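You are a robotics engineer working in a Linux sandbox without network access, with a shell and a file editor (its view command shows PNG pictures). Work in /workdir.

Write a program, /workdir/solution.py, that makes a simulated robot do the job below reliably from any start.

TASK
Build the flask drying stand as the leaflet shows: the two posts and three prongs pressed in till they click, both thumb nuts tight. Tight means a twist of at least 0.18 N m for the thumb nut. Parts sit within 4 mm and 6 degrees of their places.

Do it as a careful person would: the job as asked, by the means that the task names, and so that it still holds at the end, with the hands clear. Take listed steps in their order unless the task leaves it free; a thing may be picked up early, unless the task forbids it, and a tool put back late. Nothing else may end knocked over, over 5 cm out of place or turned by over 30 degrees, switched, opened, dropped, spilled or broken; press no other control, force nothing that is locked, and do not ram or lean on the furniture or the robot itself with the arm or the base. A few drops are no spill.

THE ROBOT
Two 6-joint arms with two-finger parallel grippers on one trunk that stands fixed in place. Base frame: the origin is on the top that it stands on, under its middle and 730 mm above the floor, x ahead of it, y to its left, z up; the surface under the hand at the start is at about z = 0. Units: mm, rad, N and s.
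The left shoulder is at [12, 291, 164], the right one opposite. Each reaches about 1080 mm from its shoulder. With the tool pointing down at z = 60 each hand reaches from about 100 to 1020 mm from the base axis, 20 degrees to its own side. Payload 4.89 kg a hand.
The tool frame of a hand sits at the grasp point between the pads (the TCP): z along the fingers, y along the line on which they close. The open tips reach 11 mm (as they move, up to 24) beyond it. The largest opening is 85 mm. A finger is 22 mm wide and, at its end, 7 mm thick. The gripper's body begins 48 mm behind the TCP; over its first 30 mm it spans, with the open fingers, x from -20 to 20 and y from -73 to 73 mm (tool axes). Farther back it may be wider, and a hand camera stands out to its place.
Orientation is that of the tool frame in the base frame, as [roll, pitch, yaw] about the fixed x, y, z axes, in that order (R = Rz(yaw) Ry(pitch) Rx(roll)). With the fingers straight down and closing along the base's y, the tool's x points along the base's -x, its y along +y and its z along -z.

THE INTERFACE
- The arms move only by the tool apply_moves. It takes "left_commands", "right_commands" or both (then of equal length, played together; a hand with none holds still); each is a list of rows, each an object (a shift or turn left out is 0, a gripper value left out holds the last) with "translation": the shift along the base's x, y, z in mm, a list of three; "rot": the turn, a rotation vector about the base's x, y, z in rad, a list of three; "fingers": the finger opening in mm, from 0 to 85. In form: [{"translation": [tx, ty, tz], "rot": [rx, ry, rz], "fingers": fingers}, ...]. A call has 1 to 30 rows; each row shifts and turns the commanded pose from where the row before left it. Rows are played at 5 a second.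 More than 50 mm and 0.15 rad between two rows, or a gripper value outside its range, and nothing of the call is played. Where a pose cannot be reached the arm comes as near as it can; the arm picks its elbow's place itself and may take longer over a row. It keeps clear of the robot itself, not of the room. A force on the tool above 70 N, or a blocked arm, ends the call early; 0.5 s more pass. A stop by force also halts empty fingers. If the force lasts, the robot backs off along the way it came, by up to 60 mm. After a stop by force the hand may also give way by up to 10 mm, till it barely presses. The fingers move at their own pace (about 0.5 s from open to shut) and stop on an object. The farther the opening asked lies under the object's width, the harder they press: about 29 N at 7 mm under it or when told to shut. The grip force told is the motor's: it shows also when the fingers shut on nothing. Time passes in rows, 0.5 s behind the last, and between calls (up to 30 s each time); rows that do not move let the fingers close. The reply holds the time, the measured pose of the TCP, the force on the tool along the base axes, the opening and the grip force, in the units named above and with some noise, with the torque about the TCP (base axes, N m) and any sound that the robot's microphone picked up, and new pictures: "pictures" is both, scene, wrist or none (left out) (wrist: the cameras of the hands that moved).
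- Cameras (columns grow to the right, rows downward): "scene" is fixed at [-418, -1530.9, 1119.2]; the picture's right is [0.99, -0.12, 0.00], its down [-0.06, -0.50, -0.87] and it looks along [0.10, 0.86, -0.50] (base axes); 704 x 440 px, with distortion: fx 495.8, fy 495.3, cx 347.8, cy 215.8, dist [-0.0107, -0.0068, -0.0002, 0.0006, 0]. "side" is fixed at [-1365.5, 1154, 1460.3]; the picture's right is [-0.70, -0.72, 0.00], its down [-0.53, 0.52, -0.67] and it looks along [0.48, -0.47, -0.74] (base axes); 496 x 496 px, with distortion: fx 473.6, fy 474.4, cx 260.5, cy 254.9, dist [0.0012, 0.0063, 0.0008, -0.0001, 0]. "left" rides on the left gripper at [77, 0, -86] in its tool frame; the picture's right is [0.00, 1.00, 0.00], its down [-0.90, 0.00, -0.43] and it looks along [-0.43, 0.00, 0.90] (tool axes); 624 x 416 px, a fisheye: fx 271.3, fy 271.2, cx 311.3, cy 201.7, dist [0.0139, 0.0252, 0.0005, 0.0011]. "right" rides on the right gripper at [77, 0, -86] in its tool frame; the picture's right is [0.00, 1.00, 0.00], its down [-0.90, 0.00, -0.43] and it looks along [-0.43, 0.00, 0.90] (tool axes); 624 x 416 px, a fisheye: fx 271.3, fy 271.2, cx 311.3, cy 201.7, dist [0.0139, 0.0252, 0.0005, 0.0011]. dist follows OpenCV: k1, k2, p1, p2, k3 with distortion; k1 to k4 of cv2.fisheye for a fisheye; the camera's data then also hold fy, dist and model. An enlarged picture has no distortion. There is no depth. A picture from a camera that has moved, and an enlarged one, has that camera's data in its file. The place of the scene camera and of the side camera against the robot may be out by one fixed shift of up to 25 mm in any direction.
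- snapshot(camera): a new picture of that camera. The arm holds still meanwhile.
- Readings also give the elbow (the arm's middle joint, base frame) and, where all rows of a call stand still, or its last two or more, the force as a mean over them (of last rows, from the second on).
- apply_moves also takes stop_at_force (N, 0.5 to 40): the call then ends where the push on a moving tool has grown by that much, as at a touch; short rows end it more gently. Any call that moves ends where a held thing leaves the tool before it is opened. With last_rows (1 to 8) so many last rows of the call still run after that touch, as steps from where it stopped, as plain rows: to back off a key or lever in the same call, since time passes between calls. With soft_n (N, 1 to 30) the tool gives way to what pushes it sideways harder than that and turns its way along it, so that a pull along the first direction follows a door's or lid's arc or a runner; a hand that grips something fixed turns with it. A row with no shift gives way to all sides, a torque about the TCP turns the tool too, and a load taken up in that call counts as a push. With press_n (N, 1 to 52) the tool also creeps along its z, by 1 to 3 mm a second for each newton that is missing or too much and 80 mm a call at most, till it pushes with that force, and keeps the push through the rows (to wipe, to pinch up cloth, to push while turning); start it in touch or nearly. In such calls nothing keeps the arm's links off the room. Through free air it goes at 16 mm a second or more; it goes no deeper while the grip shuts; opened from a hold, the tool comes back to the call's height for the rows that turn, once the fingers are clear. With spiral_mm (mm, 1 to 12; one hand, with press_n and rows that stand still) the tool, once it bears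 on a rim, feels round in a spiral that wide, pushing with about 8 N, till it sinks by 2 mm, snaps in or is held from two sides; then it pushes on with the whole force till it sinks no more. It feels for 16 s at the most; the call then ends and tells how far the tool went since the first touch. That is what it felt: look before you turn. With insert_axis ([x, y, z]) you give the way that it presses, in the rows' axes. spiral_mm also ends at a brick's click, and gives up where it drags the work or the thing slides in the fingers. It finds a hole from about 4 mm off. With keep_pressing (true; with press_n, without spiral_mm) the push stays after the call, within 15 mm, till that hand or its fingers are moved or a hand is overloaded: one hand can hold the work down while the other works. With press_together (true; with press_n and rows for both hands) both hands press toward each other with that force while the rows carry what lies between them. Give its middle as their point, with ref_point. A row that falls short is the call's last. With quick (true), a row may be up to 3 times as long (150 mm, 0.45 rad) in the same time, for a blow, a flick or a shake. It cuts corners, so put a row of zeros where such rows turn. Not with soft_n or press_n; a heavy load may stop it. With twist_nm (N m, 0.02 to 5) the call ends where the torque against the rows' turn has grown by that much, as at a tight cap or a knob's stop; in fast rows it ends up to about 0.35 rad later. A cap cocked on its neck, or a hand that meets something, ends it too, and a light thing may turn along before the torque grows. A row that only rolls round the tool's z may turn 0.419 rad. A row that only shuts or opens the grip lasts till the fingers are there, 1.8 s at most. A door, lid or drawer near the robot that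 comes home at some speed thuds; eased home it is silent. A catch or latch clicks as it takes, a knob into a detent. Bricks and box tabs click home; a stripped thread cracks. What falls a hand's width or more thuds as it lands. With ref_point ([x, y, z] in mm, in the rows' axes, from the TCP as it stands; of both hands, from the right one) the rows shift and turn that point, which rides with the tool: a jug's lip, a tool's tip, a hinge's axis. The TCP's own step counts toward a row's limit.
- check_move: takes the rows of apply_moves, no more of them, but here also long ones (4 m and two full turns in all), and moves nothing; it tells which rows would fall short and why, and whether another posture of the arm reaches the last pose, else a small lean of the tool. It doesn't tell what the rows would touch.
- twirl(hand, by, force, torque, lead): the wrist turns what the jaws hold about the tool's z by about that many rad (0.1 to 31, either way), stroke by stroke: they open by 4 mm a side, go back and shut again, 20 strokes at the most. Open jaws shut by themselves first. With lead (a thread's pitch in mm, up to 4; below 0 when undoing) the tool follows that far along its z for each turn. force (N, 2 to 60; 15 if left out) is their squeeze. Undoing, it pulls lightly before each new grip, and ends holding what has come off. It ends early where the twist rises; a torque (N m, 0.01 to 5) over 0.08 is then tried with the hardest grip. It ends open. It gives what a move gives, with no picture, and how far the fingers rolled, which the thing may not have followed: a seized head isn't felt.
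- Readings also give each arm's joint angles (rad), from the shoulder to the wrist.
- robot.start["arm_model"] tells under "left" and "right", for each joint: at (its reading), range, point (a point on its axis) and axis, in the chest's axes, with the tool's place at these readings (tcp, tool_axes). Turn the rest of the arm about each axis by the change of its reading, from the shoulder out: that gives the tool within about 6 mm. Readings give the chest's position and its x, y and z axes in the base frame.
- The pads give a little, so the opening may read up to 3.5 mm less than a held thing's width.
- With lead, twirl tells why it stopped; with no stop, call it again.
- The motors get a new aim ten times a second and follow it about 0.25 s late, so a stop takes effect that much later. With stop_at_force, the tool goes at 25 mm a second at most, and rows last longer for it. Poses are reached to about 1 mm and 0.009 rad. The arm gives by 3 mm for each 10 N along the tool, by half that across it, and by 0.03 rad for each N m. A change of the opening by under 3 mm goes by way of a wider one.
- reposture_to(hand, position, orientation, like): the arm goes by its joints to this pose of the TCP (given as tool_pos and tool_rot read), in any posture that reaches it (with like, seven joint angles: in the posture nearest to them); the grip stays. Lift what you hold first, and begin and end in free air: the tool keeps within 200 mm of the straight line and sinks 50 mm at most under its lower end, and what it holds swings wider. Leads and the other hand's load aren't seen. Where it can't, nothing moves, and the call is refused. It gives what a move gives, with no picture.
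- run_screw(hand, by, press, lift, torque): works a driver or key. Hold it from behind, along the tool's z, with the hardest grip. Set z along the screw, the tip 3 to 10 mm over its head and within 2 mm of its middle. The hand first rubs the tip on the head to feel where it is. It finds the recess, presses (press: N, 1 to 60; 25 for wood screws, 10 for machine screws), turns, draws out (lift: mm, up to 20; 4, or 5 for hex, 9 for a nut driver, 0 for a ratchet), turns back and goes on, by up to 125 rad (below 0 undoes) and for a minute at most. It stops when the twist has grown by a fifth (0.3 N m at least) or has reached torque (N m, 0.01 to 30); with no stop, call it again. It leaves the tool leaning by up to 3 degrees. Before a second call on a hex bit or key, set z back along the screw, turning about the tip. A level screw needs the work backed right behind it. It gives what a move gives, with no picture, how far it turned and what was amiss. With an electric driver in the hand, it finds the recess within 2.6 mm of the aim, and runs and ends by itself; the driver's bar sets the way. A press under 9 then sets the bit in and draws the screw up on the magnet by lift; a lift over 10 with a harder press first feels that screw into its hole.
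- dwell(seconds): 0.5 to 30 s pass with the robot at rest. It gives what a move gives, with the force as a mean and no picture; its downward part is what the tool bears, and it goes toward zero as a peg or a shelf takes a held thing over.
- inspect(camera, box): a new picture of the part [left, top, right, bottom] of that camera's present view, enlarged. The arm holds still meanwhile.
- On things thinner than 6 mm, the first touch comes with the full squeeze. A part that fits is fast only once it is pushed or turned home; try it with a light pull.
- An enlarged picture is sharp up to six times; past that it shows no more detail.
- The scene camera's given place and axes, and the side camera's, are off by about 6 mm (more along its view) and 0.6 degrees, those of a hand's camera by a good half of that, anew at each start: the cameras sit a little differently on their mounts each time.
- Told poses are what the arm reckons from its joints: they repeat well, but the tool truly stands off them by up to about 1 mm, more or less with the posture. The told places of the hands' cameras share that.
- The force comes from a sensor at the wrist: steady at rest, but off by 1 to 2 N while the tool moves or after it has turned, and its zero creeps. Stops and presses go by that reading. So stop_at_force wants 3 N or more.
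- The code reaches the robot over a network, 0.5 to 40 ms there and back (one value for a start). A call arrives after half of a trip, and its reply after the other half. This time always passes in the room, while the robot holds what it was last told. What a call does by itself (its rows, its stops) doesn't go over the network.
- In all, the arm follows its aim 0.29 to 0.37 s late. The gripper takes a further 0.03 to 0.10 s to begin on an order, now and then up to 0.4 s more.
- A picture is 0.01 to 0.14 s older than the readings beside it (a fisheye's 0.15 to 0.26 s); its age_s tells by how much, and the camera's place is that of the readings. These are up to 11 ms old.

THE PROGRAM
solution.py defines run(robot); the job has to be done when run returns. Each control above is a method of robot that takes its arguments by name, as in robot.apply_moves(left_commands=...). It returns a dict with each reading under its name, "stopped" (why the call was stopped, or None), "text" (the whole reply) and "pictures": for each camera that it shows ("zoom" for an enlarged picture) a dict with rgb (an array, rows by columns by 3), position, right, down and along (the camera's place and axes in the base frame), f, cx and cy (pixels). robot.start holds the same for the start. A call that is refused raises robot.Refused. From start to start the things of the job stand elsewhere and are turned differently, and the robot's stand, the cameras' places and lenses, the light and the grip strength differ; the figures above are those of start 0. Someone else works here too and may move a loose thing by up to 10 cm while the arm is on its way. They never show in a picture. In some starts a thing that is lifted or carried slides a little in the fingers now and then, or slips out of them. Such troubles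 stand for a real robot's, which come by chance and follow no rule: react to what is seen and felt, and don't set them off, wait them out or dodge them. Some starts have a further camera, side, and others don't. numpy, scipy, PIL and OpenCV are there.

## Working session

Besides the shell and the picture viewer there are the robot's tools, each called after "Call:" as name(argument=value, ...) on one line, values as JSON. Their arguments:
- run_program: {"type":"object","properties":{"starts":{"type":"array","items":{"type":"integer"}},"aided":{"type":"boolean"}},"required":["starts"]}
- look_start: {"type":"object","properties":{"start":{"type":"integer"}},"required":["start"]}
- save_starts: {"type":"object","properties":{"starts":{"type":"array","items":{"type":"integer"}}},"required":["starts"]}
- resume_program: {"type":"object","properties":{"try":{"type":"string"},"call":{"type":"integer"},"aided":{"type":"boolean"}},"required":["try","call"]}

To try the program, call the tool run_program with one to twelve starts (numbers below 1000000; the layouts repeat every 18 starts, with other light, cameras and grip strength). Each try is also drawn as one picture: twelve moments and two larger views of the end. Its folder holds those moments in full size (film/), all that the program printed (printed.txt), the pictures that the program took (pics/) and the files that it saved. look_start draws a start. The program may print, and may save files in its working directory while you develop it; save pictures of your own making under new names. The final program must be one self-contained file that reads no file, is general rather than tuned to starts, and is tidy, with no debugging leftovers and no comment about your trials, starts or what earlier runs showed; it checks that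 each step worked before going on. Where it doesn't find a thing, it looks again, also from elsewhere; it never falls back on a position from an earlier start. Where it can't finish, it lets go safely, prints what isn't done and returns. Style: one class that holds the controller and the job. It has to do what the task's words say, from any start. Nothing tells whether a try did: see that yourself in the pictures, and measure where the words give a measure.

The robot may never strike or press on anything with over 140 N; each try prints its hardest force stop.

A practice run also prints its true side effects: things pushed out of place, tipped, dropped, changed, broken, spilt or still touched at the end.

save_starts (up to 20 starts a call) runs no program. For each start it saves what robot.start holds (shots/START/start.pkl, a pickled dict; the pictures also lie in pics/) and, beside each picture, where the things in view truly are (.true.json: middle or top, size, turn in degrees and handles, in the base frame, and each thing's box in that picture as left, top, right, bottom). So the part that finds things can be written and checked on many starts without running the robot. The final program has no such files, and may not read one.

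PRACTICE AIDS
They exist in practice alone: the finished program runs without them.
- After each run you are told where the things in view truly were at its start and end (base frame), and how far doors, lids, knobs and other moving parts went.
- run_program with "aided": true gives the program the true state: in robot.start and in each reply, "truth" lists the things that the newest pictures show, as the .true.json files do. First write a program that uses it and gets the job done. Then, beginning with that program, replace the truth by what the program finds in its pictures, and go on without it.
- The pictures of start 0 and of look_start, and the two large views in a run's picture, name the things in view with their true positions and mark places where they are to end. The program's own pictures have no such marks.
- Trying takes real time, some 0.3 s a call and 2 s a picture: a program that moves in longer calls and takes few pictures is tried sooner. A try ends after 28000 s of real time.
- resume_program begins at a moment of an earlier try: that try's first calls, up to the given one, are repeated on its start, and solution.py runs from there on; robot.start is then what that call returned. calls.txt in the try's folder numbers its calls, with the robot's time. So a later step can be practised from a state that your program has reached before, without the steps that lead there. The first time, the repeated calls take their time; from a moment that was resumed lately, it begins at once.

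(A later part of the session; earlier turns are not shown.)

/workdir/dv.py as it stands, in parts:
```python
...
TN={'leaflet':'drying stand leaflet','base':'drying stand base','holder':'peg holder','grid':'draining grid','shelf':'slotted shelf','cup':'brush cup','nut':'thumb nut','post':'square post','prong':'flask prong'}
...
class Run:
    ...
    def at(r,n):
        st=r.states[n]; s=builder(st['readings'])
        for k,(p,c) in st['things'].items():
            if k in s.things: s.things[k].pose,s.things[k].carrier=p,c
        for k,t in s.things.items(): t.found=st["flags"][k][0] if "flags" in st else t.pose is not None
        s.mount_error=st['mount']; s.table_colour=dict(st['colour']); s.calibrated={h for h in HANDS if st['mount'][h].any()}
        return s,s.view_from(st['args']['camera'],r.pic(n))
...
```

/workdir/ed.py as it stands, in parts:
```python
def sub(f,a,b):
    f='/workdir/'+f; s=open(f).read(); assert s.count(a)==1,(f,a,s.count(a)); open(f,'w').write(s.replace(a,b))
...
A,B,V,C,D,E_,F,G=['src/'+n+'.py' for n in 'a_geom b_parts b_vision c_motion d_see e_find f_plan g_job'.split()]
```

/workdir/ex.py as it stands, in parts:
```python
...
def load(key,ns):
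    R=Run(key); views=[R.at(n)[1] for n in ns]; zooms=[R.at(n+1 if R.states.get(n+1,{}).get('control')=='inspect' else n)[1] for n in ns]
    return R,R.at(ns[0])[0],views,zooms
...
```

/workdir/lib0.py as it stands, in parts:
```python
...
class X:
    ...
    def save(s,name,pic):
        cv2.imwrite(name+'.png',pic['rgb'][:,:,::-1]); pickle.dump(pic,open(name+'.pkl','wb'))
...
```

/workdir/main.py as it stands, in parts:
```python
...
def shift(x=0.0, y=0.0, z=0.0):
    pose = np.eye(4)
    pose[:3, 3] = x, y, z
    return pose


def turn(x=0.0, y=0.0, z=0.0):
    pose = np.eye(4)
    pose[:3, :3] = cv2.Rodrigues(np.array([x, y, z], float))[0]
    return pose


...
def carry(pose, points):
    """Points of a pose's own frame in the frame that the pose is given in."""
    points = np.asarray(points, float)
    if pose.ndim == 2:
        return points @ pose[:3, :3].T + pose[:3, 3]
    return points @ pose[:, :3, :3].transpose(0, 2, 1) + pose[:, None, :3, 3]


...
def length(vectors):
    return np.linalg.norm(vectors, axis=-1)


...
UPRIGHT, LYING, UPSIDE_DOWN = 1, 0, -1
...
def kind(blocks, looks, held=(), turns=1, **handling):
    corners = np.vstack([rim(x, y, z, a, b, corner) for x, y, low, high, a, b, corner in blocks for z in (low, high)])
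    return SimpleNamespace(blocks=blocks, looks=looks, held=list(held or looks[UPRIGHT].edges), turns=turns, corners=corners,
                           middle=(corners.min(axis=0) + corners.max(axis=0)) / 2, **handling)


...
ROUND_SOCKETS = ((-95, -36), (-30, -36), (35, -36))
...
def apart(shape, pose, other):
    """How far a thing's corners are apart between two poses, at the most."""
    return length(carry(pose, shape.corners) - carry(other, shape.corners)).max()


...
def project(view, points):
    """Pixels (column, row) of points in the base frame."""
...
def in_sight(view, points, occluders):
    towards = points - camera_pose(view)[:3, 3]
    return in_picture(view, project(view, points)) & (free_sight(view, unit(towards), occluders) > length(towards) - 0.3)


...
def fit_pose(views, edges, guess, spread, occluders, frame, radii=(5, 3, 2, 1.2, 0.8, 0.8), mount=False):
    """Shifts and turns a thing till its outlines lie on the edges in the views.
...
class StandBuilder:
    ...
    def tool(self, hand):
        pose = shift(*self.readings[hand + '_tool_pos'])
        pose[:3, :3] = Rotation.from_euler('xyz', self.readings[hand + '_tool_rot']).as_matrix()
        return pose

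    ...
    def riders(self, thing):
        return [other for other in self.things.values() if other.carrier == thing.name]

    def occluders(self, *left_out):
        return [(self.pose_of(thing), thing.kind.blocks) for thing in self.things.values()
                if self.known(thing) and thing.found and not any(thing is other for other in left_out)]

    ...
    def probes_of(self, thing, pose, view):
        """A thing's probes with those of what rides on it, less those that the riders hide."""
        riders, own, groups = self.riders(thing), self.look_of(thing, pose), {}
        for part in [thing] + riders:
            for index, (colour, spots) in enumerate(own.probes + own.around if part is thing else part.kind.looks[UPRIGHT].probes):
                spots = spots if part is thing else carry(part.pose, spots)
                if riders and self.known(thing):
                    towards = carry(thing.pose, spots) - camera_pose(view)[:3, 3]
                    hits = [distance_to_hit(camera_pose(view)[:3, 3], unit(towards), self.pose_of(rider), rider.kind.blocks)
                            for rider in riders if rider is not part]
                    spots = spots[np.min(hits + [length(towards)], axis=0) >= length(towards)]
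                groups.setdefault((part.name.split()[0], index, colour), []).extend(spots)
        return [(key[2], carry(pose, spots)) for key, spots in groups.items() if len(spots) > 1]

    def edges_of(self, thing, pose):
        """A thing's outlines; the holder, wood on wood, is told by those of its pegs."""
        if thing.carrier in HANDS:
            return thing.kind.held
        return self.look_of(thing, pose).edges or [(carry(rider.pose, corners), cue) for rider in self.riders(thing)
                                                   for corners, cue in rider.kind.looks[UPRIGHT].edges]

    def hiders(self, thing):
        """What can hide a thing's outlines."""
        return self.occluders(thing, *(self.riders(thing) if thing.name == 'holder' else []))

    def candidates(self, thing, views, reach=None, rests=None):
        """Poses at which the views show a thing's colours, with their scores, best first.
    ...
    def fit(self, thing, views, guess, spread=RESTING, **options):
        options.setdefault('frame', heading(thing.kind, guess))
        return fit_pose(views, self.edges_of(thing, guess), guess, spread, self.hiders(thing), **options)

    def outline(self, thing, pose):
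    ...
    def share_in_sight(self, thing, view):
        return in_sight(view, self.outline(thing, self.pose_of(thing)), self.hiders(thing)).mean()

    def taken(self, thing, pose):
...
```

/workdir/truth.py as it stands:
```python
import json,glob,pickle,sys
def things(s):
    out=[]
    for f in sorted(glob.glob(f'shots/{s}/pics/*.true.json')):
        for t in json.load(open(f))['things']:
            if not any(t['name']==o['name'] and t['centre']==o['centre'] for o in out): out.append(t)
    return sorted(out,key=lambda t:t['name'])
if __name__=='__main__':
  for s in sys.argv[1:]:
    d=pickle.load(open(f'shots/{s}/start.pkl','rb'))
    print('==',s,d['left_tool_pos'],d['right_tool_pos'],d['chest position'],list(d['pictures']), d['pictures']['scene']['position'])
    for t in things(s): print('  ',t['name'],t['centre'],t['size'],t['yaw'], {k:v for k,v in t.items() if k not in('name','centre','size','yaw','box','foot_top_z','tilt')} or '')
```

```bash
cd /workdir; cat src/g_job*
```

```text
    # ------------------------------------------------------------ handling

    def holds(self, hand, thing):
        return -4.5 < self.gap(hand) - thing.kind.width < 2.5

    def lower(self, hand, depth, force, pace=2.0, up=UP):
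        """Goes down till the tool has gone that deep or meets that force; tells whether it met it."""
        count = int(np.clip(np.ceil(depth / pace), 1, 30))
        rows = [row(-up * depth / count)] * count
        return bool(self.call('apply_moves', **{hand + '_commands': rows}, stop_at_force=force)['stopped'])

    def lift(self, hand, height):
        self.must(self.move(hand, shift(*height * approach(self.tool(hand))) @ self.tool(hand), speed=0.4))

    def press(self, hand, force, **options):
        if self.tool(hand)[2, 2] > -0.998:
            options['insert_axis'] = [0, 0, -1]
        self.call('apply_moves', **{hand + '_commands': [row()] * 5}, press_n=force, **options)

    def align(self, hand, pose, point=(0, 0, 0)):
        """Goes to a pose such that this point of the tool frame is as close to its place as the arm's steps allow."""
        self.must(self.move(hand, pose, rest=2, speed=0.6))
        for _ in range(3):
            twist = np.round(rotation_between(self.tool(hand), pose) / (1.15 * TURN_STEP)) * TURN_STEP
            turned = shift(*self.tool(hand)[:3, 3]) @ turn(*twist) @ shift(*-self.tool(hand)[:3, 3]) @ self.tool(hand)
            travel = np.round((carry(pose, point) - carry(turned, point)) / (1.1 * SHIFT_STEP)) * SHIFT_STEP
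            if not (travel[:2].any() or abs(travel[2]) > 1.5 or twist.any()):
                break
            self.must(self.call('apply_moves', **{hand + '_commands': [row(travel, twist), row(), row()]})['stopped'])

    def pick(self, thing, seat):
        """Grips a thing such that it can go onto this seat; tells whether there was a way."""
        for _ in range(4):
            for hand in HANDS:
                self.rise(hand)
            self.find(thing)
            stance = self.plan(thing, seat)
            if stance is None:
                return False
            hand, planned = stance.hand, self.pose_of(thing)
            self.follow(stance.ways)
            self.set_gap(hand, thing.kind.width + OPENING)
            if self.is_there(hand, thing, stance.grip, planned):
                self.must(self.move(hand, self.pose_of(thing) @ inverse(planned) @ stance.above, rest=2, speed=0.6))
                if self.is_there(hand, thing, stance.grip, planned):
                    self.grasp(hand, thing, self.pose_of(thing) @ stance.grip, stance.hover)
                    return True
        raise RuntimeError(f'the {thing.name} is not where it was seen')

    def is_there(self, hand, thing, grip, planned):
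        """Looks whether a thing still lies as planned, with room for the hand round it."""
        view = self.snapshot(hand)
        if self.share_in_sight(thing, view) > 0.3 and not self.track(thing, view):
            gone = thing.carrier == 'holder' and not self.track(self.things['holder'], view)
            self.lose(self.things['holder'] if gone else thing)
            return False
        self.watch(view, self.things.get(thing.carrier, thing))
        pose = self.pose_of(thing)
        if thing.kind.turns > 4 and abs(pose[2, 2]) > 0.9:
            self.put(thing, shift(*(pose - planned)[:3, 3]) @ planned, thing.carrier)
        return apart(thing.kind, self.pose_of(thing), planned) < 15 and self.taking(hand, thing, grip) is not None

    def grasp(self, hand, thing, contact, hover):
        """Comes down round a thing, grips it and, unless it is on its seat already, lifts it clear."""
        seated, aside = thing.carrier == 'base', self.way_out(thing)
        up = approach(contact)
        self.align(hand, shift(*hover * up) @ contact)
        if self.lower(hand, (self.tool(hand) - contact)[:3, 3] @ up, 7, 4, up):
            self.lift(hand, hover)
            raise RuntimeError(f'the fingers met something on the way down to the {thing.name}')
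        self.set_gap(hand, 0)
        if not self.holds(hand, thing):
            self.set_gap(hand, thing.kind.width + OPENING)
            self.lift(hand, hover)
            raise RuntimeError(f'the fingers did not close on the {thing.name}')
        self.put(thing, self.pose_of(thing), hand)
        thing.pose[1, 3] -= carry(thing.pose, thing.kind.spots[0])[1]
        if not seated:
            if aside[:3, 3].any():
                self.must(self.move(hand, shift(z=2) @ aside @ self.tool(hand), speed=0.3))
            self.lift(hand, hover)
            self.rise(hand)

    def measure_in_hand(self, hand, thing, view):
        """Measures how a thing sits between the pads, also if it has slid or swivelled; tells whether it shows there."""
        if not self.holds(hand, thing):
            raise RuntimeError(f'the {thing.name} has left the fingers')
        pose, pads = self.pose_of(thing), self.tool(hand) @ shift(z=18)
        guesses = [shift(z=-slide) @ pose for slide in (0, 7, 14, 21, 28)]
        guesses += [pads @ turn(y=way * angle) @ inverse(pads) @ pose for angle in (0.1, 0.2, 0.3, 0.45, 0.6) for way in (-1, 1)]
        least, quality = 0.55, 0.0
        for guess in guesses:
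            fit = self.fit(thing, [view], guess, HELD, frame=self.tool(hand))
            if fit.quality > least:
                self.put(thing, fit.pose, hand)
            quality = max(quality, fit.quality)
            least = max(0.7, quality + 0.1)
            if quality > 0.8:
                break
        return quality > 0.48

    def measure_base(self, hand, view):
        """Measures the base afresh, from beside the present pose if the held thing hides too much of it."""
        base, here = self.things['base'], self.tool(hand)
        for aside in (None, shift(y=85), shift(y=-85), shift(x=-90), shift(x=90)):
            if aside is not None:
                if self.slack(hand, straight(here, here @ aside)).min() < 0:
                    continue
                self.must(self.move(hand, here @ aside, rest=2))
                view = self.snapshot(hand)
            found = self.share_in_sight(base, view) > 0.3 and self.track(base, view)
            if aside is not None:
                self.must(self.move(hand, here))
            if found:
                return
        self.lose(base)
        raise RuntimeError('the base is not where it was seen')

    def carry_to(self, hand, thing, seat):
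        """Carries the held thing to high above a seat; gives the stance for setting it down, or None if there is none."""
        stances = self.settings(hand, thing, inverse(thing.pose), seat, self.joints(hand)[5])
        return next((stance for stance in stances[:4] if self.reach(hand, stance.postures)), None)

    def bring(self, hand, thing):
        """Brings the held part to just above its seat; tells whether it is held such that this could be done."""
        base, seat = self.things['base'], SEATS[thing.name]
        for _ in range(3):
            stance = self.carry_to(hand, thing, base.pose @ seat)
            if stance is None:
                return False
            view = self.snapshot(hand)
            if not self.measure_in_hand(hand, thing, view):
                return False
            self.measure_base(hand, view)
            contact = base.pose @ seat @ stance.spin @ inverse(thing.pose)
            if length((contact - stance.contact)[:3, 3]) < 35 and length(rotation_between(contact, stance.contact)) < 0.1:
                break
        else:
            raise RuntimeError(f'the {thing.name} and its seat keep moving')
        for height in (12, 6):
            above = shift(z=thing.kind.lead_in + height) @ base.pose @ seat @ stance.spin
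            self.align(hand, above @ inverse(thing.pose), thing.pose[:3, 3])
            if height > 6:
                view = self.snapshot(hand)
                self.measure_in_hand(hand, thing, view)
                if self.share_in_sight(base, view) > 0.3:
                    self.track(base, view)
        return True

    def insert(self, hand, thing):
        """Lowers the held thing onto its seat, feeling for the way in if it catches, and presses it home."""
        seat = self.things['base'].pose @ SEATS[thing.name]
        level = seat[2, 3] + THREAD * (thing.kind is KINDS['nut'])
        before = min(self.catches, len(self.pegs_in()))

        def missing():
            return self.pose_of(thing)[2, 3] - level

        def home():
            return self.catches > before if thing.name in IN_HOLDER else missing() < 2.5

        self.lower(hand, missing() + 3, 4.5)
        self.press(hand, thing.kind.push)
        if not home():
            self.press(hand, max(8, thing.kind.push), spiral_mm=4)
            self.lower(hand, missing() + 3, 4.5)
            self.press(hand, thing.kind.push)
        if not (self.holds(hand, thing) and home()):
            self.lift(hand, thing.kind.lead_in + 12 - missing())
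            thing.misfits += 1
            if thing.misfits % 2 == 0 and self.holds(hand, thing):
                self.shift_aside(thing)
                self.lose(thing)
            raise RuntimeError(f'the {thing.name} did not go home')
        yaw, step = rotation_between(seat, self.pose_of(thing))[2], 2 * np.pi / thing.kind.turns
        self.put(thing, seat @ turn(z=round(yaw / step) * step), 'base')

    def let_go(self, hand, thing):
        self.set_gap(hand, thing.kind.width + OPENING)
        top = carry(self.pose_of(thing), thing.kind.corners)[:, 2].max()
        self.lift(hand, max(20, top + 10 - self.lowest(self.tool(hand), self.gap(hand))))

    def set_down(self, hand, thing):
        """Lowers the held thing till it rests on something, and lets go."""
        self.lower(hand, self.lowest(self.tool(hand), self.gap(hand)) + 3, 4.5, pace=4)
        self.put(thing, laid_flat(thing.kind, self.pose_of(thing)))
        self.let_go(hand, thing)

    def shift_aside(self, thing):
        """Puts a thing down on a free place of the table, upright or on its side, where it can be gripped better."""
        ways = (LYING, UPRIGHT) if thing.name in IN_HOLDER else (UPRIGHT, LYING)
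        for place in (place for way in ways if way in thing.kind.looks for place in self.free_places(thing, way)):
            if thing.carrier in HANDS or self.pick(thing, place):
                hand = thing.carrier
                stance = self.carry_to(hand, thing, shift(z=6) @ place)
                if stance:
                    self.must(self.move(hand, shift(z=100) @ stance.contact, rest=2))
                    thing.pose = thing.pose @ inverse(stance.spin)
                    return self.set_down(hand, thing)
        push = thing.carrier is None and self.plan_push(thing)
        if not push:
            raise RuntimeError(f'found no way to handle the {thing.name}')
        return self.nudge(thing, push)

    def nudge(self, thing, push):
        """Pushes a thing out of a tight corner with the shut finger tips."""
        hand, back = push.hand, -push.start[:3, 2]
        self.follow(push.ways)
        self.set_gap(hand, 0)
        self.align(hand, shift(*40 * back) @ push.start)
        if not self.lower(hand, (self.tool(hand) - push.start)[:3, 3] @ back, 5, 3, back):
            self.lower(hand, push.stroke, 7, 4, -push.way)
            self.must(self.move(hand, shift(*-2 * push.way) @ self.tool(hand)))
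            thing.pose = shift(*push.drift) @ thing.pose
        self.lose(thing)
        self.must(self.move(hand, self.drawn_back(self.tool(hand), 0)))

    # ------------------------------------------------------------ the thumb nuts

    def roll(self, hand, angle, before=(), pace=0.4, sink=0.0, **options):
        """Plays these rows, then turns the hand clockwise seen from above; gives the stop and the torque at rest."""
        count = max(1, int(np.ceil(abs(angle) / pace)))
        rows = [*before, *[row((0, 0, -sink / count), (0, 0, -angle / count))] * count, row(), row(), row()]
        reply = self.call('apply_moves', **{hand + '_commands': rows}, **options)
        return reply['stopped'], reply[hand + '_wrist_torque'][2]

    def room_to_roll(self, hand, nut, way, most=STROKE):
        """How far the hand can roll this way round the nut."""
        angle = 0.0
        while angle < most and self.slack(hand, self.tool(hand) @ turn(z=way * (angle + 0.25)), nut.name)[0] > -2:
            angle += 0.2
        return angle

    def twist_home(self, hand, nut, idle):
        """Twists a gripped nut on in small steps and opens; tells whether it has borne the twist of a tight nut."""
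        room, torque = self.room_to_roll(hand, nut, 1, 1.6), idle
        while room > 0.05 and torque - idle < TWIST_AIM - 0.02:
            angle = min(room, np.clip((TWIST_AIM - torque + idle) / 0.6, 0.06, 0.3))
            stopped, torque = self.roll(hand, angle, pace=0.08)
            self.must(stopped)
            room -= angle
        return torque - self.roll(hand, 0, [{'fingers': nut.kind.width + 10}])[1] > TIGHT

    def tighten(self, hand, nut):
        """Runs the gripped nut down its stud stroke by stroke and twists it tight; ends with the fingers open."""
        place = carry(self.pose_of(nut), [0, 0, finger_reach(nut.kind.width) + 5])
        stopped, _ = self.roll(hand, self.room_to_roll(hand, nut, 1), twist_nm=0.15)
        for _ in range(40):
            self.must(self.roll(hand, -self.room_to_roll(hand, nut, -1), [{'fingers': nut.kind.width + 10}])[0])
            mend = np.round((place - self.tool(hand)[:3, 3]) / (1.1 * SHIFT_STEP)) * SHIFT_STEP
            grip = [row(mend), row(), {'fingers': 0}]
            if stopped:
                idle = self.readings[hand + '_wrist_torque'][2]
                self.must(self.roll(hand, 0, grip, sink=SHIFT_STEP)[0])
                if self.holds(hand, nut) and self.twist_home(hand, nut, idle):
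                    return
                stopped = None
            else:
                stopped, _ = self.roll(hand, self.room_to_roll(hand, nut, 1), grip, sink=SHIFT_STEP, twist_nm=0.15)
            if self.gap(hand) < nut.kind.width - 4.5:
                self.lose(nut)
                raise RuntimeError(f'the {nut.name} is off its stud')
        raise RuntimeError(f'the {nut.name} did not come tight')

    # ------------------------------------------------------------ the job

    def push_home(self, thing):
        """Presses on top of a part with the shut finger tips; tells whether it stands as low as it should."""
        first, pose = self.hand_at_work(), self.pose_of(thing)
        top = carry(pose, [0, 0, thing.kind.corners[:, 2].max() + finger_reach(0)])
        self.rise(first)
        yaw = np.arctan2(-self.tool(first)[1, 0], -self.tool(first)[0, 0])
        for hand, spin in product((first, other_hand(first)), (0, 1, -1, 2, -2, 3)):
            contact = shift(*top) @ turn(z=yaw + spin) @ DOWN
            postures = joints_for(hand, straight(contact, shift(z=max(20, 232 - top[2])) @ contact))
            if self.rooms(hand, postures, 0, handled=thing.name).min() > 0 and self.reach(hand, postures):
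                self.set_gap(hand, 0)
                self.align(hand, shift(z=10) @ contact)
                self.lower(hand, 13, 4.5)
                self.press(hand, 12)
                height = self.tool(hand)[2, 3] - top[2]
                self.lift(hand, 20)
                self.set_gap(hand, thing.kind.width + OPENING)
                return abs(height) < 3
        raise RuntimeError(f'found no way to press on the {thing.name}')

    def pegs_in(self):
        return [name for name in IN_HOLDER if self.things[name].carrier == 'base']

    def mend_catches(self):
        """Presses the pegs home again while a catch that was heard to pop out has not snapped back in."""
        for name in reversed(self.pegs_in()):
            if self.catches < len(self.pegs_in()):
                cap = self.things[name.replace('post', 'nut')]
                self.push_home(cap if cap.carrier == 'base' else self.things[name])
        return True

    def install(self, thing):
        """One go at a part: takes it, brings it to its seat, fixes it there and looks; tells whether it is in."""
        base, seat = self.things['base'], SEATS[thing.name]
        self.find(base)
        if thing.carrier not in HANDS and not self.pick(thing, base.pose @ seat):
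            if thing.carrier != 'base':
                self.shift_aside(thing)
            return False
        hand = thing.carrier
        if length((self.pose_of(thing) - base.pose @ seat)[:3, 3]) > 10 and not self.bring(hand, thing):
            self.shift_aside(thing)
            return False
        self.insert(hand, thing)
        if thing.kind is KINDS['nut']:
            self.tighten(hand, thing)
        self.let_go(hand, thing)
        if thing.kind is KINDS['nut'] and not self.push_home(thing):
            raise RuntimeError(f'the {thing.name} is not down on the shelf')
        self.rise(hand)
        view = self.snapshot(hand)
        if self.share_in_sight(base, view) > 0.3:
            self.refit(base, view)
        if not self.sits(thing, view):
            self.lose(thing)
            raise RuntimeError(f'the {thing.name} does not show on its seat')
        thing.done = True
        return True

    def recover(self):
        """Notes what has left the fingers; opens empty hands and takes them up."""
        for hand in HANDS:
            thing = self.held_by(hand)
            if thing and not self.holds(hand, thing):
                self.lose(thing)
            if self.held_by(hand) is None:
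                if self.readings[hand + '_finger_force'] > 2:
                    self.set_gap(hand, min(85, self.gap(hand) + OPENING))
                self.rise(hand)

    def persist(self, step, *arguments):
        """Tries a step, with a fresh start after each setback; tells whether it has worked."""
        for _ in range(ATTEMPTS):
            try:
                self.recover()
                if step(*arguments):
                    return True
            except (RuntimeError, self.robot.Refused) as setback:
                print(f'Setback: {setback}')
        return False

    def stand_back(self):
        """Puts down what a hand still holds, and takes the arm clear of the stand."""
        for hand in (hand for hand in HANDS if self.held_by(hand)):
            try:
                self.shift_aside(self.held_by(hand))
            except RuntimeError:
                if self.held_by(hand) and self.holds(hand, self.held_by(hand)):
                    self.set_down(hand, self.held_by(hand))
        hand = self.hand_at_work()
        self.rise(hand)
        any(self.reach(hand, [parked]) for parked in PARKINGS[3::4])
        return True

    def look_round(self):
        """Finds the things on the table and calibrates both hand cameras."""
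        for hand in HANDS:
            self.must(self.move(hand, shift(z=430 - self.tool(hand)[2, 3]) @ self.tool(hand)))
        self.search(*[self.things[name] for name in NAMES[:3]])
        for hand in sorted(set(HANDS) - self.calibrated, key=lambda hand: hand != self.hand_at_work()):
            self.calibrate(hand)
        self.search(*self.things.values())
        return True

    def build(self):
        if self.persist(self.look_round):
            for name in SEATS:
                if not (self.persist(self.install, self.things[name]) and self.persist(self.mend_catches)):
                    break
        self.persist(self.stand_back)
        left = [name for name in SEATS if not self.things[name].done]
        left += ['a catch that was heard to pop out'] * (self.catches < len(self.pegs_in()))
        print('Not done: ' + ', '.join(left) if left else 'The stand is built.')


def run(robot):
    StandBuilder(robot).build()
```

```bash
cd /workdir; cat lg.sh; cat dv.py; cat ed.py; ls runs | tail -30; W=170 ./lg.sh 022_start69 570 600
```

```text
#!/bin/bash
# lg.sh run from to : compact log
f=$(ls -d /workdir/runs/$1*)/log.txt
sed -n "${2:-1},${3:-\$}p" $f | grep -v -E "^ *(> (search|park|track|spot|measure_in_hand|measure_base|let_go)|#[0-9]+ inspect)" | grep -v -E "^ *#[0-9]+ t[0-9]+ mv[0-9]+ [lr]  .* g [0-9.]+ *$" | sed -E 's/^ +//; s/stopped in row [0-9]+ \([a-z]+ hand\): //; s/the force on the tool changed by as much.{0,60}/touch/; s/ +/ /g; s/\[ /[/g' | cut -c1-${W:-210}
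import pickle,glob,json,sys,re,time,os
os.environ['OMP_NUM_THREADS']='1'; os.environ['OPENBLAS_NUM_THREADS']='1'
import truth
exec(compile(''.join(open(f).read() for f in sorted(glob.glob('/workdir/src/*.py'))),'/workdir/main.py','exec'))
open('/workdir/main.py','w').write(''.join(open(f).read() for f in sorted(glob.glob('/workdir/src/*.py'))))
np.set_printoptions(suppress=True,precision=2,linewidth=200)
def surveys():
    for d in sorted(glob.glob('/workdir/runs/01[34]_*')):
        n=int(d.split('start')[1]); yield n,pickle.load(open(d+'/survey.pkl','rb'))
def builder(readings): return StandBuilder(SimpleNamespace(start=readings))
TN={'leaflet':'drying stand leaflet','base':'drying stand base','holder':'peg holder','grid':'draining grid','shelf':'slotted shelf','cup':'brush cup','nut':'thumb nut','post':'square post','prong':'flask prong'}
def yaw_of(T): return np.degrees(np.arctan2(T[1,0],T[0,0]))
def draw(view,edges,pose,im=None,col=(255,0,255)):
    if im is None: im=np.clip(view.image*130,0,255).astype(np.uint8)[:,:,::-1].copy()
    for c,_ in edges:
        for u in project(view,outline_samples(view,carry(pose,c))[0]):
            if abs(u).max()<5000: cv2.circle(im,(int(u[0]*16),int(u[1]*16)),8,col,-1,cv2.LINE_AA,4)
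    return im
class Run:
    def __init__(r,key):
        r.dir=sorted(glob.glob('/workdir/runs/%s*'%key))[0]; r.states=pickle.load(open(r.dir+'/states.pkl','rb'))
        fs=sorted([f for f in glob.glob(r.dir+'/pics/*.png') if not os.path.basename(f).startswith('000')],key=lambda f:int(os.path.basename(f).split('_')[0]))
        ks=[k for k in sorted(r.states) if 'truth' in r.states[k]]
        r.files=dict(zip(ks,fs))
    def pic(r,n):
        p=json.load(open(r.files[n][:-3]+'json')); p['rgb']=cv2.imread(r.files[n])[:,:,::-1].copy(); return p
    def at(r,n):
        st=r.states[n]; s=builder(st['readings'])
        for k,(p,c) in st['things'].items():
            if k in s.things: s.things[k].pose,s.things[k].carrier=p,c
        for k,t in s.things.items(): t.found=st["flags"][k][0] if "flags" in st else t.pose is not None
        s.mount_error=st['mount']; s.table_colour=dict(st['colour']); s.calibrated={h for h in HANDS if st['mount'][h].any()}
        return s,s.view_from(st['args']['camera'],r.pic(n))
    def truth(r,n):
        return next(r.states[k]['truth'] for k in sorted(r.states,reverse=True) if k<=n and r.states[k]['control']=='snapshot')
def sheet(ims,cols,scale=1,out='/workdir/v/a.png'):
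    H=max(i.shape[0] for i in ims); ims=[np.pad(i,((0,H-i.shape[0]),(0,624-i.shape[1]),(0,0))) for i in ims]
    ims+=[0*ims[0]]*(-len(ims)%cols)
    cv2.imwrite(out,cv2.resize(np.vstack([np.hstack(ims[i:i+cols]) for i in range(0,len(ims),cols)]),None,fx=scale,fy=scale,interpolation=cv2.INTER_AREA))
def sub(f,a,b):
    f='/workdir/'+f; s=open(f).read(); assert s.count(a)==1,(f,a,s.count(a)); open(f,'w').write(s.replace(a,b))
def between(f,a,b,new):
    f='/workdir/'+f; s=open(f).read(); assert s.count(a)==1,(f,a,s.count(a)); i=s.index(a); j=s.index(b,i) if b else len(s); open(f,'w').write(s[:i]+new+s[j:])
A,B,V,C,D,E_,F,G=['src/'+n+'.py' for n in 'a_geom b_parts b_vision c_motion d_see e_find f_plan g_job'.split()]
020_start60
020_start61
020_start62
020_start63
020_start64
020_start65
021_start66
021_start67
021_start68
021_start69
021_start70
021_start71
021_start72
021_start73
021_start74
021_start75
021_start76
021_start77
022_start66
022_start67
022_start68
022_start69
022_start70
022_start71
022_start72
022_start73
022_start74
022_start75
022_start76
022_start77
#282 snapshot left 
cand holder (None,) [(0.67, 287.0, 147.0), (0.65, 300.0, 195.0), (0.65, 312.0, 176.0)]
< spot False at [444.3 -178.9 9.5] yaw -89.6 tilt 0.0 
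#285 snapshot right 
cand holder (None,) [(0.7, 337.0, 36.0), (0.69, 430.0, -179.0), (0.63, 333.0, 90.0)]
fit holder q 0.11 seen 0.78 moved [0.04 0.97 0. ] [-0. 0. 8.] 
< spot False at [444.3 -178.9 9.5] yaw -89.6 tilt 0.0 
#289 snapshot right 
cand holder (None,) [(0.66, 428.0, -180.0), (0.59, 453.0, -212.0), (0.55, 273.0, 106.0)]
< spot False at [444.3 -178.9 9.5] yaw -89.6 tilt 0.0 
#292 snapshot right 
cand holder (None,) [(0.92, 429.0, -180.0), (0.73, 283.0, 146.0), (0.67, 313.0, 165.0)]
fit holder q 0.47 seen 1.00 moved [1.27 -0.02 0.01] [0. 1. 23.] 
< spot False at [444.3 -178.9 9.5] yaw -89.6 tilt 0.0 
#295 snapshot right 
cand holder (None,) [(0.77, 293.0, 136.0), (0.75, 429.0, -180.0), (0.65, 268.0, 62.0)]
```

```bash
cd /workdir; f=runs/022_start69/log.txt; grep -n "^ *#58[0-9] " $f | head -3; n=$(grep -n "^ *#580 " $f | cut -d: -f1); W=170 ./lg.sh 022_start69 $n $((n+75)); cat sh2.py; cat extra.py
```

```text
1150:   #580 t966 mv3 r  [452.2, -178.8, 172.1] F [-0.3, -0.1, -0.2] Tz 0.01 g 31.7  
1151:   #581 t968 mv11 r {'stop_at_force': 7} [452.4, -178.7, 127.9] F [0.4, -0.1, 0.1] Tz 0.01 g 31.7  
1152:   #582 t970 mv2 r  [452.3, -178.7, 128.1] F [0.2, 0.0, 1.4] Tz 0.0 g 13.7  
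#581 t968 mv11 r {'stop_at_force': 7} [452.4, -178.7, 127.9] F [0.4, -0.1, 0.1] Tz 0.01 g 31.7 
> bring prong 2 right
#588 snapshot right 
fit prong 2 q 0.84 seen 0.77 moved [-0.04 -0.42 -0.45] [-2. -0. 0.] 
< measure_in_hand True at [295. 154. 271.3] yaw 127.3 tilt 0.4 | TRUE d [0. 0. 0.3] yaw -70.0 tilt 1 inhand [0.28 -0.76 122.11] pitch 0.1
fit base q 0.82 seen 0.25 moved [0.76 0.3 -0.03] [-0. 0. 1.] 
cand base (25,) [(0.79, 248.0, 158.0), (0.32, 261.0, 140.0), (0.3, 272.0, 135.0)]
fit base q 0.79 seen 0.25 moved [0.98 -1.18 -0.1 ] [-0. 0. 2.] 
< spot False at [248.2 156.8 25.3] yaw 127.3 tilt 0.1 | TRUE d [-0.8 -0.2 -0.7] yaw 127.0 tilt 0 
cand base (130,) [(0.65, 250.0, 158.0), (0.39, 225.0, 179.0), (0.35, 270.0, 186.0)]
< spot False at [248.2 156.8 25.3] yaw 127.3 tilt 0.1 | TRUE d [-0.8 -0.2 -0.7] yaw 127.0 tilt 0 
< track False at [248.2 156.8 25.3] yaw 127.3 tilt 0.1 | TRUE d [-0.8 -0.2 -0.7] yaw 127.0 tilt 0 
#592 snapshot right 
fit base q 0.83 seen 0.25 moved [0.89 0.63 0.02] [-0. 0. -1.] 
cand base (25,) [(0.84, 248.0, 156.0), (0.44, 262.0, 138.0), (0.34, 250.0, 170.0)]
fit base q 0.83 seen 0.24 moved [1.28 0.81 0.01] [-0. 0. 5.] 
< spot False at [248.2 156.8 25.3] yaw 127.3 tilt 0.1 | TRUE d [-0.8 -0.2 -0.7] yaw 127.0 tilt 0 
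cand base (130,) [(0.6, 250.0, 159.0), (0.51, 230.0, 139.0), (0.41, 266.0, 135.0)]
< spot False at [248.2 156.8 25.3] yaw 127.3 tilt 0.1 | TRUE d [-0.8 -0.2 -0.7] yaw 127.0 tilt 0 
< track False at [248.2 156.8 25.3] yaw 127.3 tilt 0.1 | TRUE d [-0.8 -0.2 -0.7] yaw 127.0 tilt 0 
#597 snapshot right 
> lose base
< EXC measure_base RuntimeError('the base is not where it was seen')
< EXC bring RuntimeError('the base is not where it was seen')
< EXC install RuntimeError('the base is not where it was seen')
PRINT Setback: the base is not where it was seen
> install prong 2
#601 snapshot right 
cand base (None,) [(0.57, 249.0, 160.0), (0.32, 239.0, 180.0), (0.32, 211.0, 209.0)]
< spot False at [248.2 156.8 26.2] yaw 127.3 tilt 0.1 | TRUE d [-0.8 -0.2 0.2] yaw 127.0 tilt 0 
#605 snapshot right 
cand base (None,) [(0.62, 250.0, 159.0), (0.46, 226.0, 177.0), (0.38, 301.0, 234.0)]
< spot False at [248.2 156.8 26.2] yaw 127.3 tilt 0.1 | TRUE d [-0.8 -0.2 0.2] yaw 127.0 tilt 0 
#608 snapshot right 
cand base (None,) [(0.66, 252.0, 160.0), (0.51, 265.0, 175.0), (0.38, 272.0, 160.0)]
< spot False at [248.2 156.8 26.2] yaw 127.3 tilt 0.1 | TRUE d [-0.8 -0.2 0.2] yaw 127.0 tilt 0 
#610 snapshot right 
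cand base (None,) [(0.61, 256.0, 155.0), (0.49, 239.0, 153.0), (0.46, 244.0, 174.0)]
< spot False at [248.2 156.8 26.2] yaw 127.3 tilt 0.1 | TRUE d [-0.8 -0.2 0.2] yaw 127.0 tilt 0 
# sh2.py run n1 n2 ... : montage of pictures (zooms allowed), 312 px tall cells
from dv import *
R=Run(sys.argv[1]); ims=[]
for n in map(int,sys.argv[2:]):
    im=cv2.imread(R.files[n]); k=416/max(im.shape[0],im.shape[1]*416/624); im=cv2.resize(im,None,fx=k,fy=k,interpolation=cv2.INTER_AREA); cv2.putText(im,str(n),(5,20),0,0.7,(0,0,255),2); ims.append(im[:416,:624])
h=[np.pad(i,((0,416-i.shape[0]),(0,0),(0,0))) for i in ims]; rows=[[]]
for i in h:
    if sum(j.shape[1] for j in rows[-1])+i.shape[1]>1700: rows.append([])
    rows[-1].append(i)
rows=[np.hstack(r) for r in rows]; W=max(r.shape[1] for r in rows)
cv2.imwrite('v/a.png',np.vstack([np.pad(r,((0,0),(0,W-r.shape[1]),(0,0))) for r in rows]))


# ======== deliberate drops within a job
class Dropper(Traced):
    armed=None; count={}
    def grasp(s,hand,thing,*a):
        n=s.count[thing.name]=s.count.get(thing.name,0)+1
        s.armed=s.rng.uniform(*WINDOW) if n==1 and s.rng.uniform()<CHANCE[thing.name.split()[0]] else None
        return super().grasp(hand,thing,*a)
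    def align(s,hand,*a):
        if s.held_by(hand): s.armed=None
        return super().align(hand,*a)
    def call(s,control,**k):
        if control=='apply_moves':
            hand='left' if 'left_commands' in k else 'right'; rows=k[hand+'_commands']; th=s.held_by(hand)
            if th and s.armed is not None:
                n=max(0,int(s.armed/0.2))
                if n<len(rows):
                    rows=[dict(r) for r in rows[:n+4]]; rows[n]['fingers']=th.kind.width+7; s.armed=None; s.say('TEST DROP',th.name,'row',n)
                    super().call(control,**{hand+'_commands':rows+[row()]})
                    r=dict(super().call(control,**{hand+'_commands':[{'fingers':0}]*2})); r['stopped']='test drop'; return r
                s.armed-=0.2*len(rows)+0.5
        return super().call(control,**k)
    def tighten(s,hand,nut): pass
    def push_home(s,thing): return True if thing.name[:3]=='nut' else super().push_home(thing)
    def sits(s,thing,view): return True if thing.name[:3]=='nut' and s.flag else super().sits(thing,view)
    def let_go(s,*a): s.flag=a[1].carrier=='base'; return super().let_go(*a)
    def lose(s,t): s.flag=False; return super().lose(t)
    def build(s):
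        global print,ATTEMPTS
        s.rng=np.random.default_rng(int(abs(s.readings['left_tool_pos'][0])*1000)); pr=print; print=lambda *a:s.say('PRINT',*a); ATTEMPTS=7; out=[]; s.flag=False
        s.persist(s.look_round)
        for name in SEATS:
            need={'shelf':['post 1','post 2'],'nut':['shelf']}.get(name.split()[0],[])
            if all(s.things[x].done for x in need):
                n=s.n; ok=s.persist(s.install,s.things[name]); out.append('%s:%s%d'%(name.replace(' ',''),'' if ok else 'FAIL',s.n-n))
                if not ok:
                    s.persist(s.stand_back)
                    if not s.things[name].found: s.things[name].pose=s.things[name].carrier=None
        pr(' '.join(out))
WINDOW=(1.5,5.5); CHANCE=dict(grid=0.3,shelf=0.3,cup=0.8,post=0.8,nut=0.7,prong=0.7)
Traced=Dropper
```

```bash
cd /workdir; python3 sh2.py 022_start69 588 592 597 601 605 608 && cat > bw.py <<'E'
# per-group probe scores of the base at the true place
from dv import *
R=Run(sys.argv[1])
for n in map(int,sys.argv[2:]):
    s,v=R.at(n); b=s.things['base']
    occ=s.occluders(b,*s.riders(b))
    out=[]
    for col,sp in s.probes_of(b,b.pose,v):
        vis=in_sight(v,sp,occ); px=project(v,sp).astype(np.float32)
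        val=cv2.remap(v.colours[col],px[None],None,cv2.INTER_LINEAR)[0]
        out.append('%s %d/%d %.2f'%(col,vis.sum(),len(sp),val[vis].mean() if vis.any() else -1))
    print(n,out, 'share',s.share_in_sight(b,v))
E
python3 bw.py 022_start69 588 592 597 601 605 608
```

```text
588 ['pale 10/10 0.62', 'wood 5/5 1.00', 'green 14/14 1.00', 'pale 12/13 1.00', 'blue 11/11 1.00', 'deep 8/8 0.98', 'dark 18/18 1.00', 'green 3/3 1.00', 'dark 6/6 0.71'] share 0.32124352331606215
592 ['wood 6/7 1.00', 'green 13/13 0.95', 'pale 13/13 1.00', 'blue 11/11 1.00', 'deep 8/8 1.00', 'dark 18/18 1.00', 'green 3/3 1.00', 'dark 6/6 0.73'] share 0.31476683937823835
597 ['pale 4/4 1.00', 'wood 5/6 1.00', 'green 5/6 1.00', 'pale 11/12 1.00', 'blue 11/11 1.00', 'deep 8/8 0.89', 'dark 18/18 1.00', 'green 0/3 -1.00', 'dark 6/6 0.64'] share 0.21632124352331605
601 ['pale 10/10 0.77', 'wood 6/6 0.83', 'green 14/14 1.00', 'pale 12/13 1.00', 'blue 11/11 0.98', 'deep 8/8 0.95', 'dark 18/18 0.91', 'green 3/3 1.00', 'dark 6/6 0.30'] share 0.3290155440414508
605 ['pale 10/10 0.66', 'wood 6/6 1.00', 'green 13/13 1.00', 'pale 13/13 1.00', 'blue 11/11 1.00', 'deep 8/8 0.96', 'dark 18/18 1.00', 'green 3/3 1.00', 'dark 6/6 0.71'] share 0.29404145077720206
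608 ['pale 14/14 0.77', 'wood 6/6 0.97', 'green 14/14 1.00', 'pale 11/12 1.00', 'blue 11/11 0.98', 'deep 8/8 1.00', 'dark 18/18 1.00', 'green 3/3 1.00', 'dark 6/6 0.53'] share 0.37305699481865284
```

View /workdir/v/a.png

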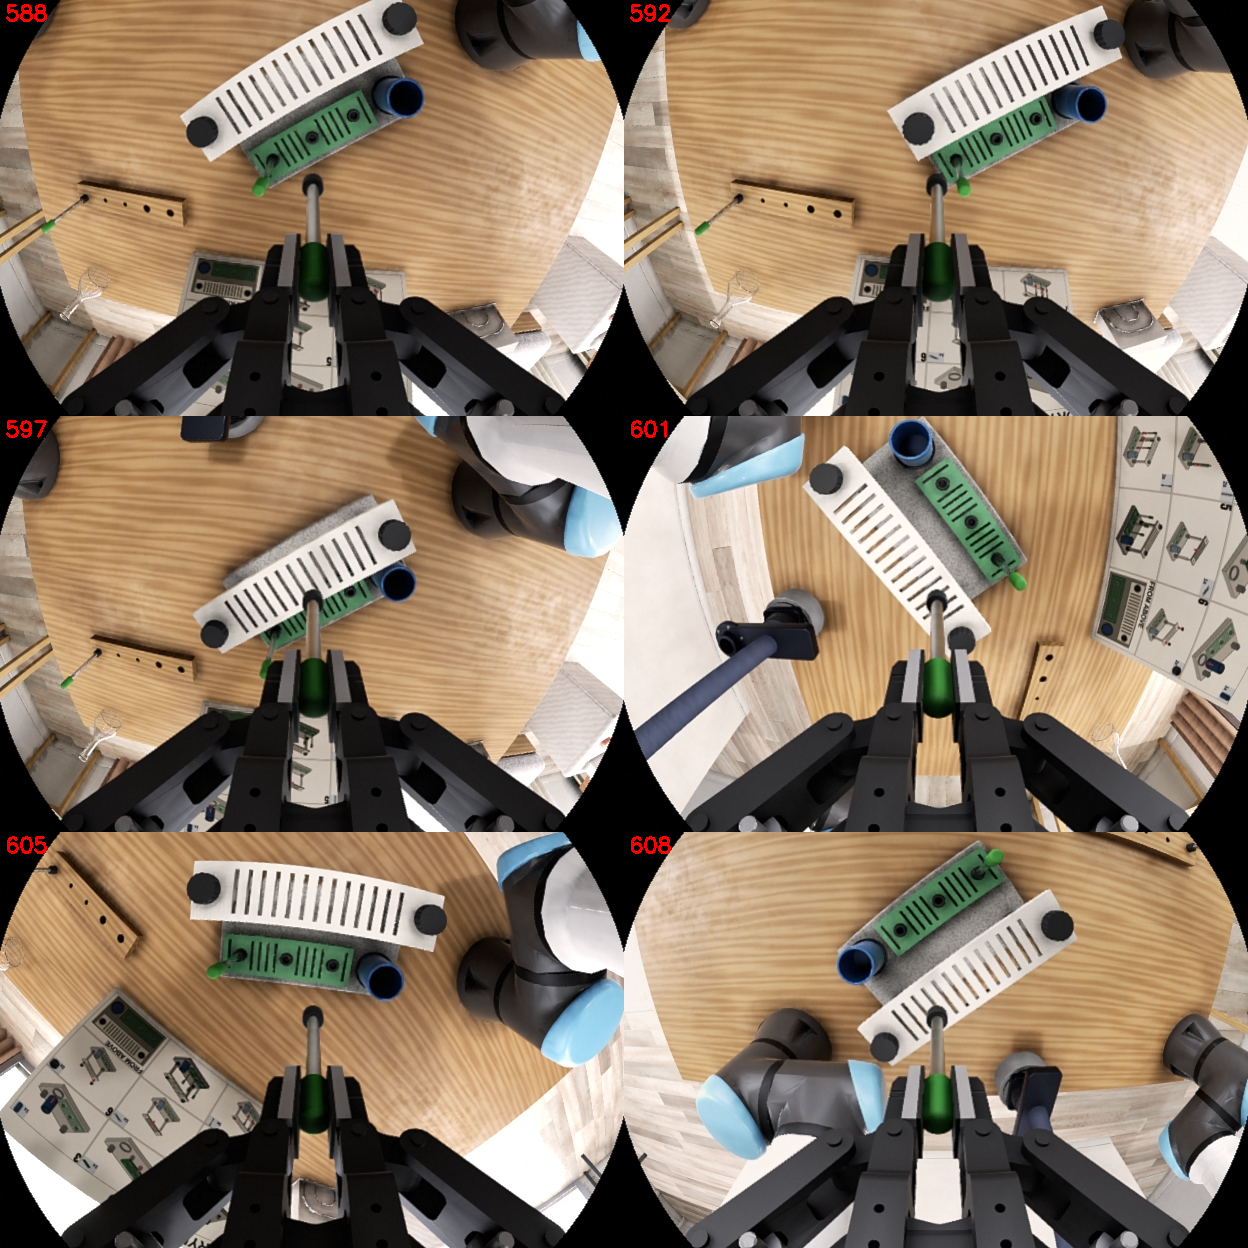

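```bash
cd /workdir; cat > bw2.py <<'E'
from dv import *
part=int(sys.argv[1]); rows=[]
for d in sorted(glob.glob('runs/020_*')+glob.glob('runs/022_*'))[part::2]:
    R=Run(os.path.basename(d))
    for n in sorted(R.files):
        st=R.states[n]
        if st['control']!='snapshot' or st['things']['shelf'][1]!='base' or st['things']['base'][0] is None: continue
        s,v=R.at(n); b=s.things['base']; tr=[t for t in st['truth'] or [] if t['name']==TN['base']]
        if not tr or not b.found: continue
        sh=s.share_in_sight(b,v)
        if sh<0.05: continue
        f=s.fit(b,[v],b.pose)
        def err(P): 
            T=shift(*tr[0]['centre'][:2])@turn(z=np.radians(tr[0]['yaw'])); sp=np.array([[x,y,0] for x,y in ROUND_SOCKETS]); return length((carry(P,sp)-carry(T,sp))[:,:2]).max()
        rows.append((sh,f.seen,f.quality,length((f.pose-b.pose)[:3,3]),err(b.pose),err(f.pose),len(s.riders(b)),v.tool[2,3]))
np.save('/tmp/bw%d.npy'%part,np.array(rows))
E
(python3 bw2.py 0 & python3 bw2.py 1; wait); python3 -c "
import numpy as np
r=np.vstack([np.load('/tmp/bw%d.npy'%i) for i in (0,1)]); np.set_printoptions(suppress=True,precision=2)
for lo,hi in ((0,.08),(.08,.125),(.125,.17),(.17,.21),(.21,.25),(.25,.3),(.3,.4),(.4,1)):
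    x=r[(r[:,1]>=lo)&(r[:,1]<hi)]
    if len(x): 
        ok=x[:,2]>np.where(x[:,3]<2,.45,.58)
        print(lo,hi,len(x),'ok',ok.sum(),'q',np.percentile(x[:,2],[5,50]),'before',np.percentile(x[ok,4],[50,95,100]),'after',np.percentile(x[ok,5],[50,95,100]))
"
```

```text
0 0.08 29 ok 28 q [0.63 0.92] before [0.87 2.75 3.84] after [1.67 3.87 4.16]
0.08 0.125 71 ok 71 q [0.65 0.87] before [1.45 2.75 2.75] after [1.75 5.13 6.68]
0.125 0.17 87 ok 85 q [0.66 0.88] before [1.22 2.75 3.84] after [1.53 3.88 4.46]
0.17 0.21 106 ok 105 q [0.69 0.9 ] before [1.38 2.75 3.84] after [1.62 3.74 6.83]
0.21 0.25 97 ok 97 q [0.68 0.88] before [1.25 2.75 3.84] after [1.75 3.01 5.13]
0.25 0.3 119 ok 117 q [0.72 0.88] before [1.07 2.75 3.84] after [1.63 3.57 5.56]
0.3 0.4 267 ok 264 q [0.63 0.86] before [1.22 2.75 3.84] after [1.56 3.2  4.16]
0.4 1 428 ok 425 q [0.62 0.81] before [1.22 2.75 2.75] after [1.62 3.57 4.89]
```

```bash
cd /workdir; python3 - <<'E'
from ed import *
sub(E_,"""        return fit_pose(views, self.edges_of(thing, guess), guess, spread, self.hiders(thing), **options)
""","""        fit = fit_pose(views, self.edges_of(thing, guess), guess, spread, self.hiders(thing), **options)
        fit.seen /= self.exposure(thing)
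        return fit

    def exposure(self, thing):
        \"\"\"How much of a thing's outlines can show at best: the base gets covered by the parts on it.\"\"\"
        return 1 / (1 + (thing.name == 'base') * len(self.riders(thing)) / 8)
""")
sub(E_,"self.hiders(thing)).mean()\n","self.hiders(thing)).mean() / self.exposure(thing)\n")
sub(D,"""            for index, (colour, spots) in enumerate(own.probes + own.around if part is thing else part.kind.looks[UPRIGHT].probes):
                spots = spots if part is thing else carry(part.pose, spots)
""","""            probes = own.probes + own.around if part is thing else part.kind.looks[UPRIGHT].probes
            for index, (colour, spots) in enumerate(probes[:1] if part.carrier == 'base' and part is not thing else probes):
                spots = spots if part is thing else carry(part.pose, spots)
                colour = 'steel' if colour == 'pale' and part is thing and riders else colour
""")
E
cat > bw3.py <<'E'
from dv import *
part=int(sys.argv[1]); rows=[]
for d in sorted(glob.glob('runs/020_*')+glob.glob('runs/022_*'))[part::2]:
    R=Run(os.path.basename(d)); out=[]
    ns=[n for n in sorted(R.files) if R.states[n]['control']=='snapshot' and R.states[n]['things']['grid'][1]=='base' and R.states[n]['things']['base'][0] is not None and R.states[n]['readings'][R.states[n]['args']['camera']+'_tool_pos'][2]>200]
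    for n in ns[3::max(1,len(ns)//9)]:
        s,v=R.at(n); b=s.things['base']
        if s.share_in_sight(b,v)<0.35: continue
        c=s.candidates(b,[v],130)[0]
        out.append('%d:%.2f%s'%(len(s.riders(b)),c[0],'' if apart(b.kind,c[1],b.pose)<12 else '!%d(%d)'%(apart(b.kind,c[1],b.pose),n)))
    print(d[5:],*out)
E
(python3 bw3.py 0 & python3 bw3.py 1; wait)
```

```text
020_start55
020_start57 2:0.91 3:0.69 4:0.87 5:0.96 5:0.60!63(225) 6:0.53!19(293) 6:0.50!32(302) 7:0.82 8:0.83 9:0.90
020_start59 2:0.89 5:0.98 6:0.70 6:0.66!20(385) 7:0.96 8:0.92 9:0.93
020_start61 2:0.89 3:0.69 4:0.93 7:0.95 8:0.93 9:0.96
020_start63 2:0.91 5:0.96 6:0.66 6:0.58!12(323) 8:0.94 9:0.87
020_start65 1:0.78 1:0.90 1:0.85!14(619)
022_start67 2:0.89 3:0.52!156(326) 5:0.73!78(525) 5:0.97 5:0.89!18(1024) 5:0.97
022_start69 1:0.92 3:0.76!62(285) 7:0.87 8:0.93 9:0.91 9:0.90 9:0.94 9:0.95
022_start71 3:0.91 3:0.93 3:0.90 3:0.67!14(979) 3:0.68 3:0.69 3:0.96 3:0.96
022_start73 1:0.60!305(120) 2:0.86 2:0.90 3:0.69 5:0.94 5:0.91!12(364) 6:0.68 6:0.70 6:0.90 7:0.50!52(578)
022_start75 1:0.92 3:0.68 3:0.68!12(399) 3:0.92 3:0.60!188(563) 5:0.97 6:0.48!157(881)
022_start77 1:0.92 1:0.93 1:0.92 1:0.82 1:0.89 1:0.93 1:0.81 1:0.82!20(658) 3:0.59!86(785)
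020_start54 2:0.88 4:0.94 4:0.94 5:0.61!45(291) 6:0.55!20(364) 7:0.85 9:0.91
020_start56 2:0.88 6:0.59!60(286) 6:0.67 6:0.56!60(369) 6:0.59!47(402) 6:0.97 6:0.95
020_start58 2:0.88 2:0.40!247(116) 2:0.93 2:0.47!353(133) 2:0.44!247(136) 2:0.87
020_start60 2:0.89 3:0.69 4:0.96 4:0.36!319(204) 5:0.95 6:0.70 6:0.64!16(310) 7:0.95 9:0.97
020_start62 2:0.88 4:0.32!261(186) 5:0.61!54(214) 7:0.93 9:0.92
020_start64 3:0.68 6:0.62!54(376) 7:0.96 8:0.95 10:0.70 9:0.92 9:0.69
022_start66 1:0.89 2:0.90 2:0.93 2:0.89 2:0.93 2:0.93 2:0.93 2:0.63!64(1154) 2:0.93 4:0.94
022_start68 1:0.92 1:0.60!180(186) 2:0.71!300(263) 3:0.97 3:0.92 3:0.93 3:0.89 3:0.94 3:0.93
022_start70 2:0.88 3:0.69 3:0.94 3:0.69 3:0.64!19(285) 4:0.69 5:0.96
022_start72 2:0.89 5:0.96 5:0.96 5:0.89 5:0.97 5:0.93 5:0.93 5:0.95
022_start74 1:0.58!312(112) 1:0.72!13(148) 3:0.88 3:0.91 3:0.94 3:0.93 3:0.92 3:0.81 4:0.69!53(465)
022_start76 2:0.90 5:0.53!326(364) 5:0.98 5:0.95 5:0.93 8:0.93
```

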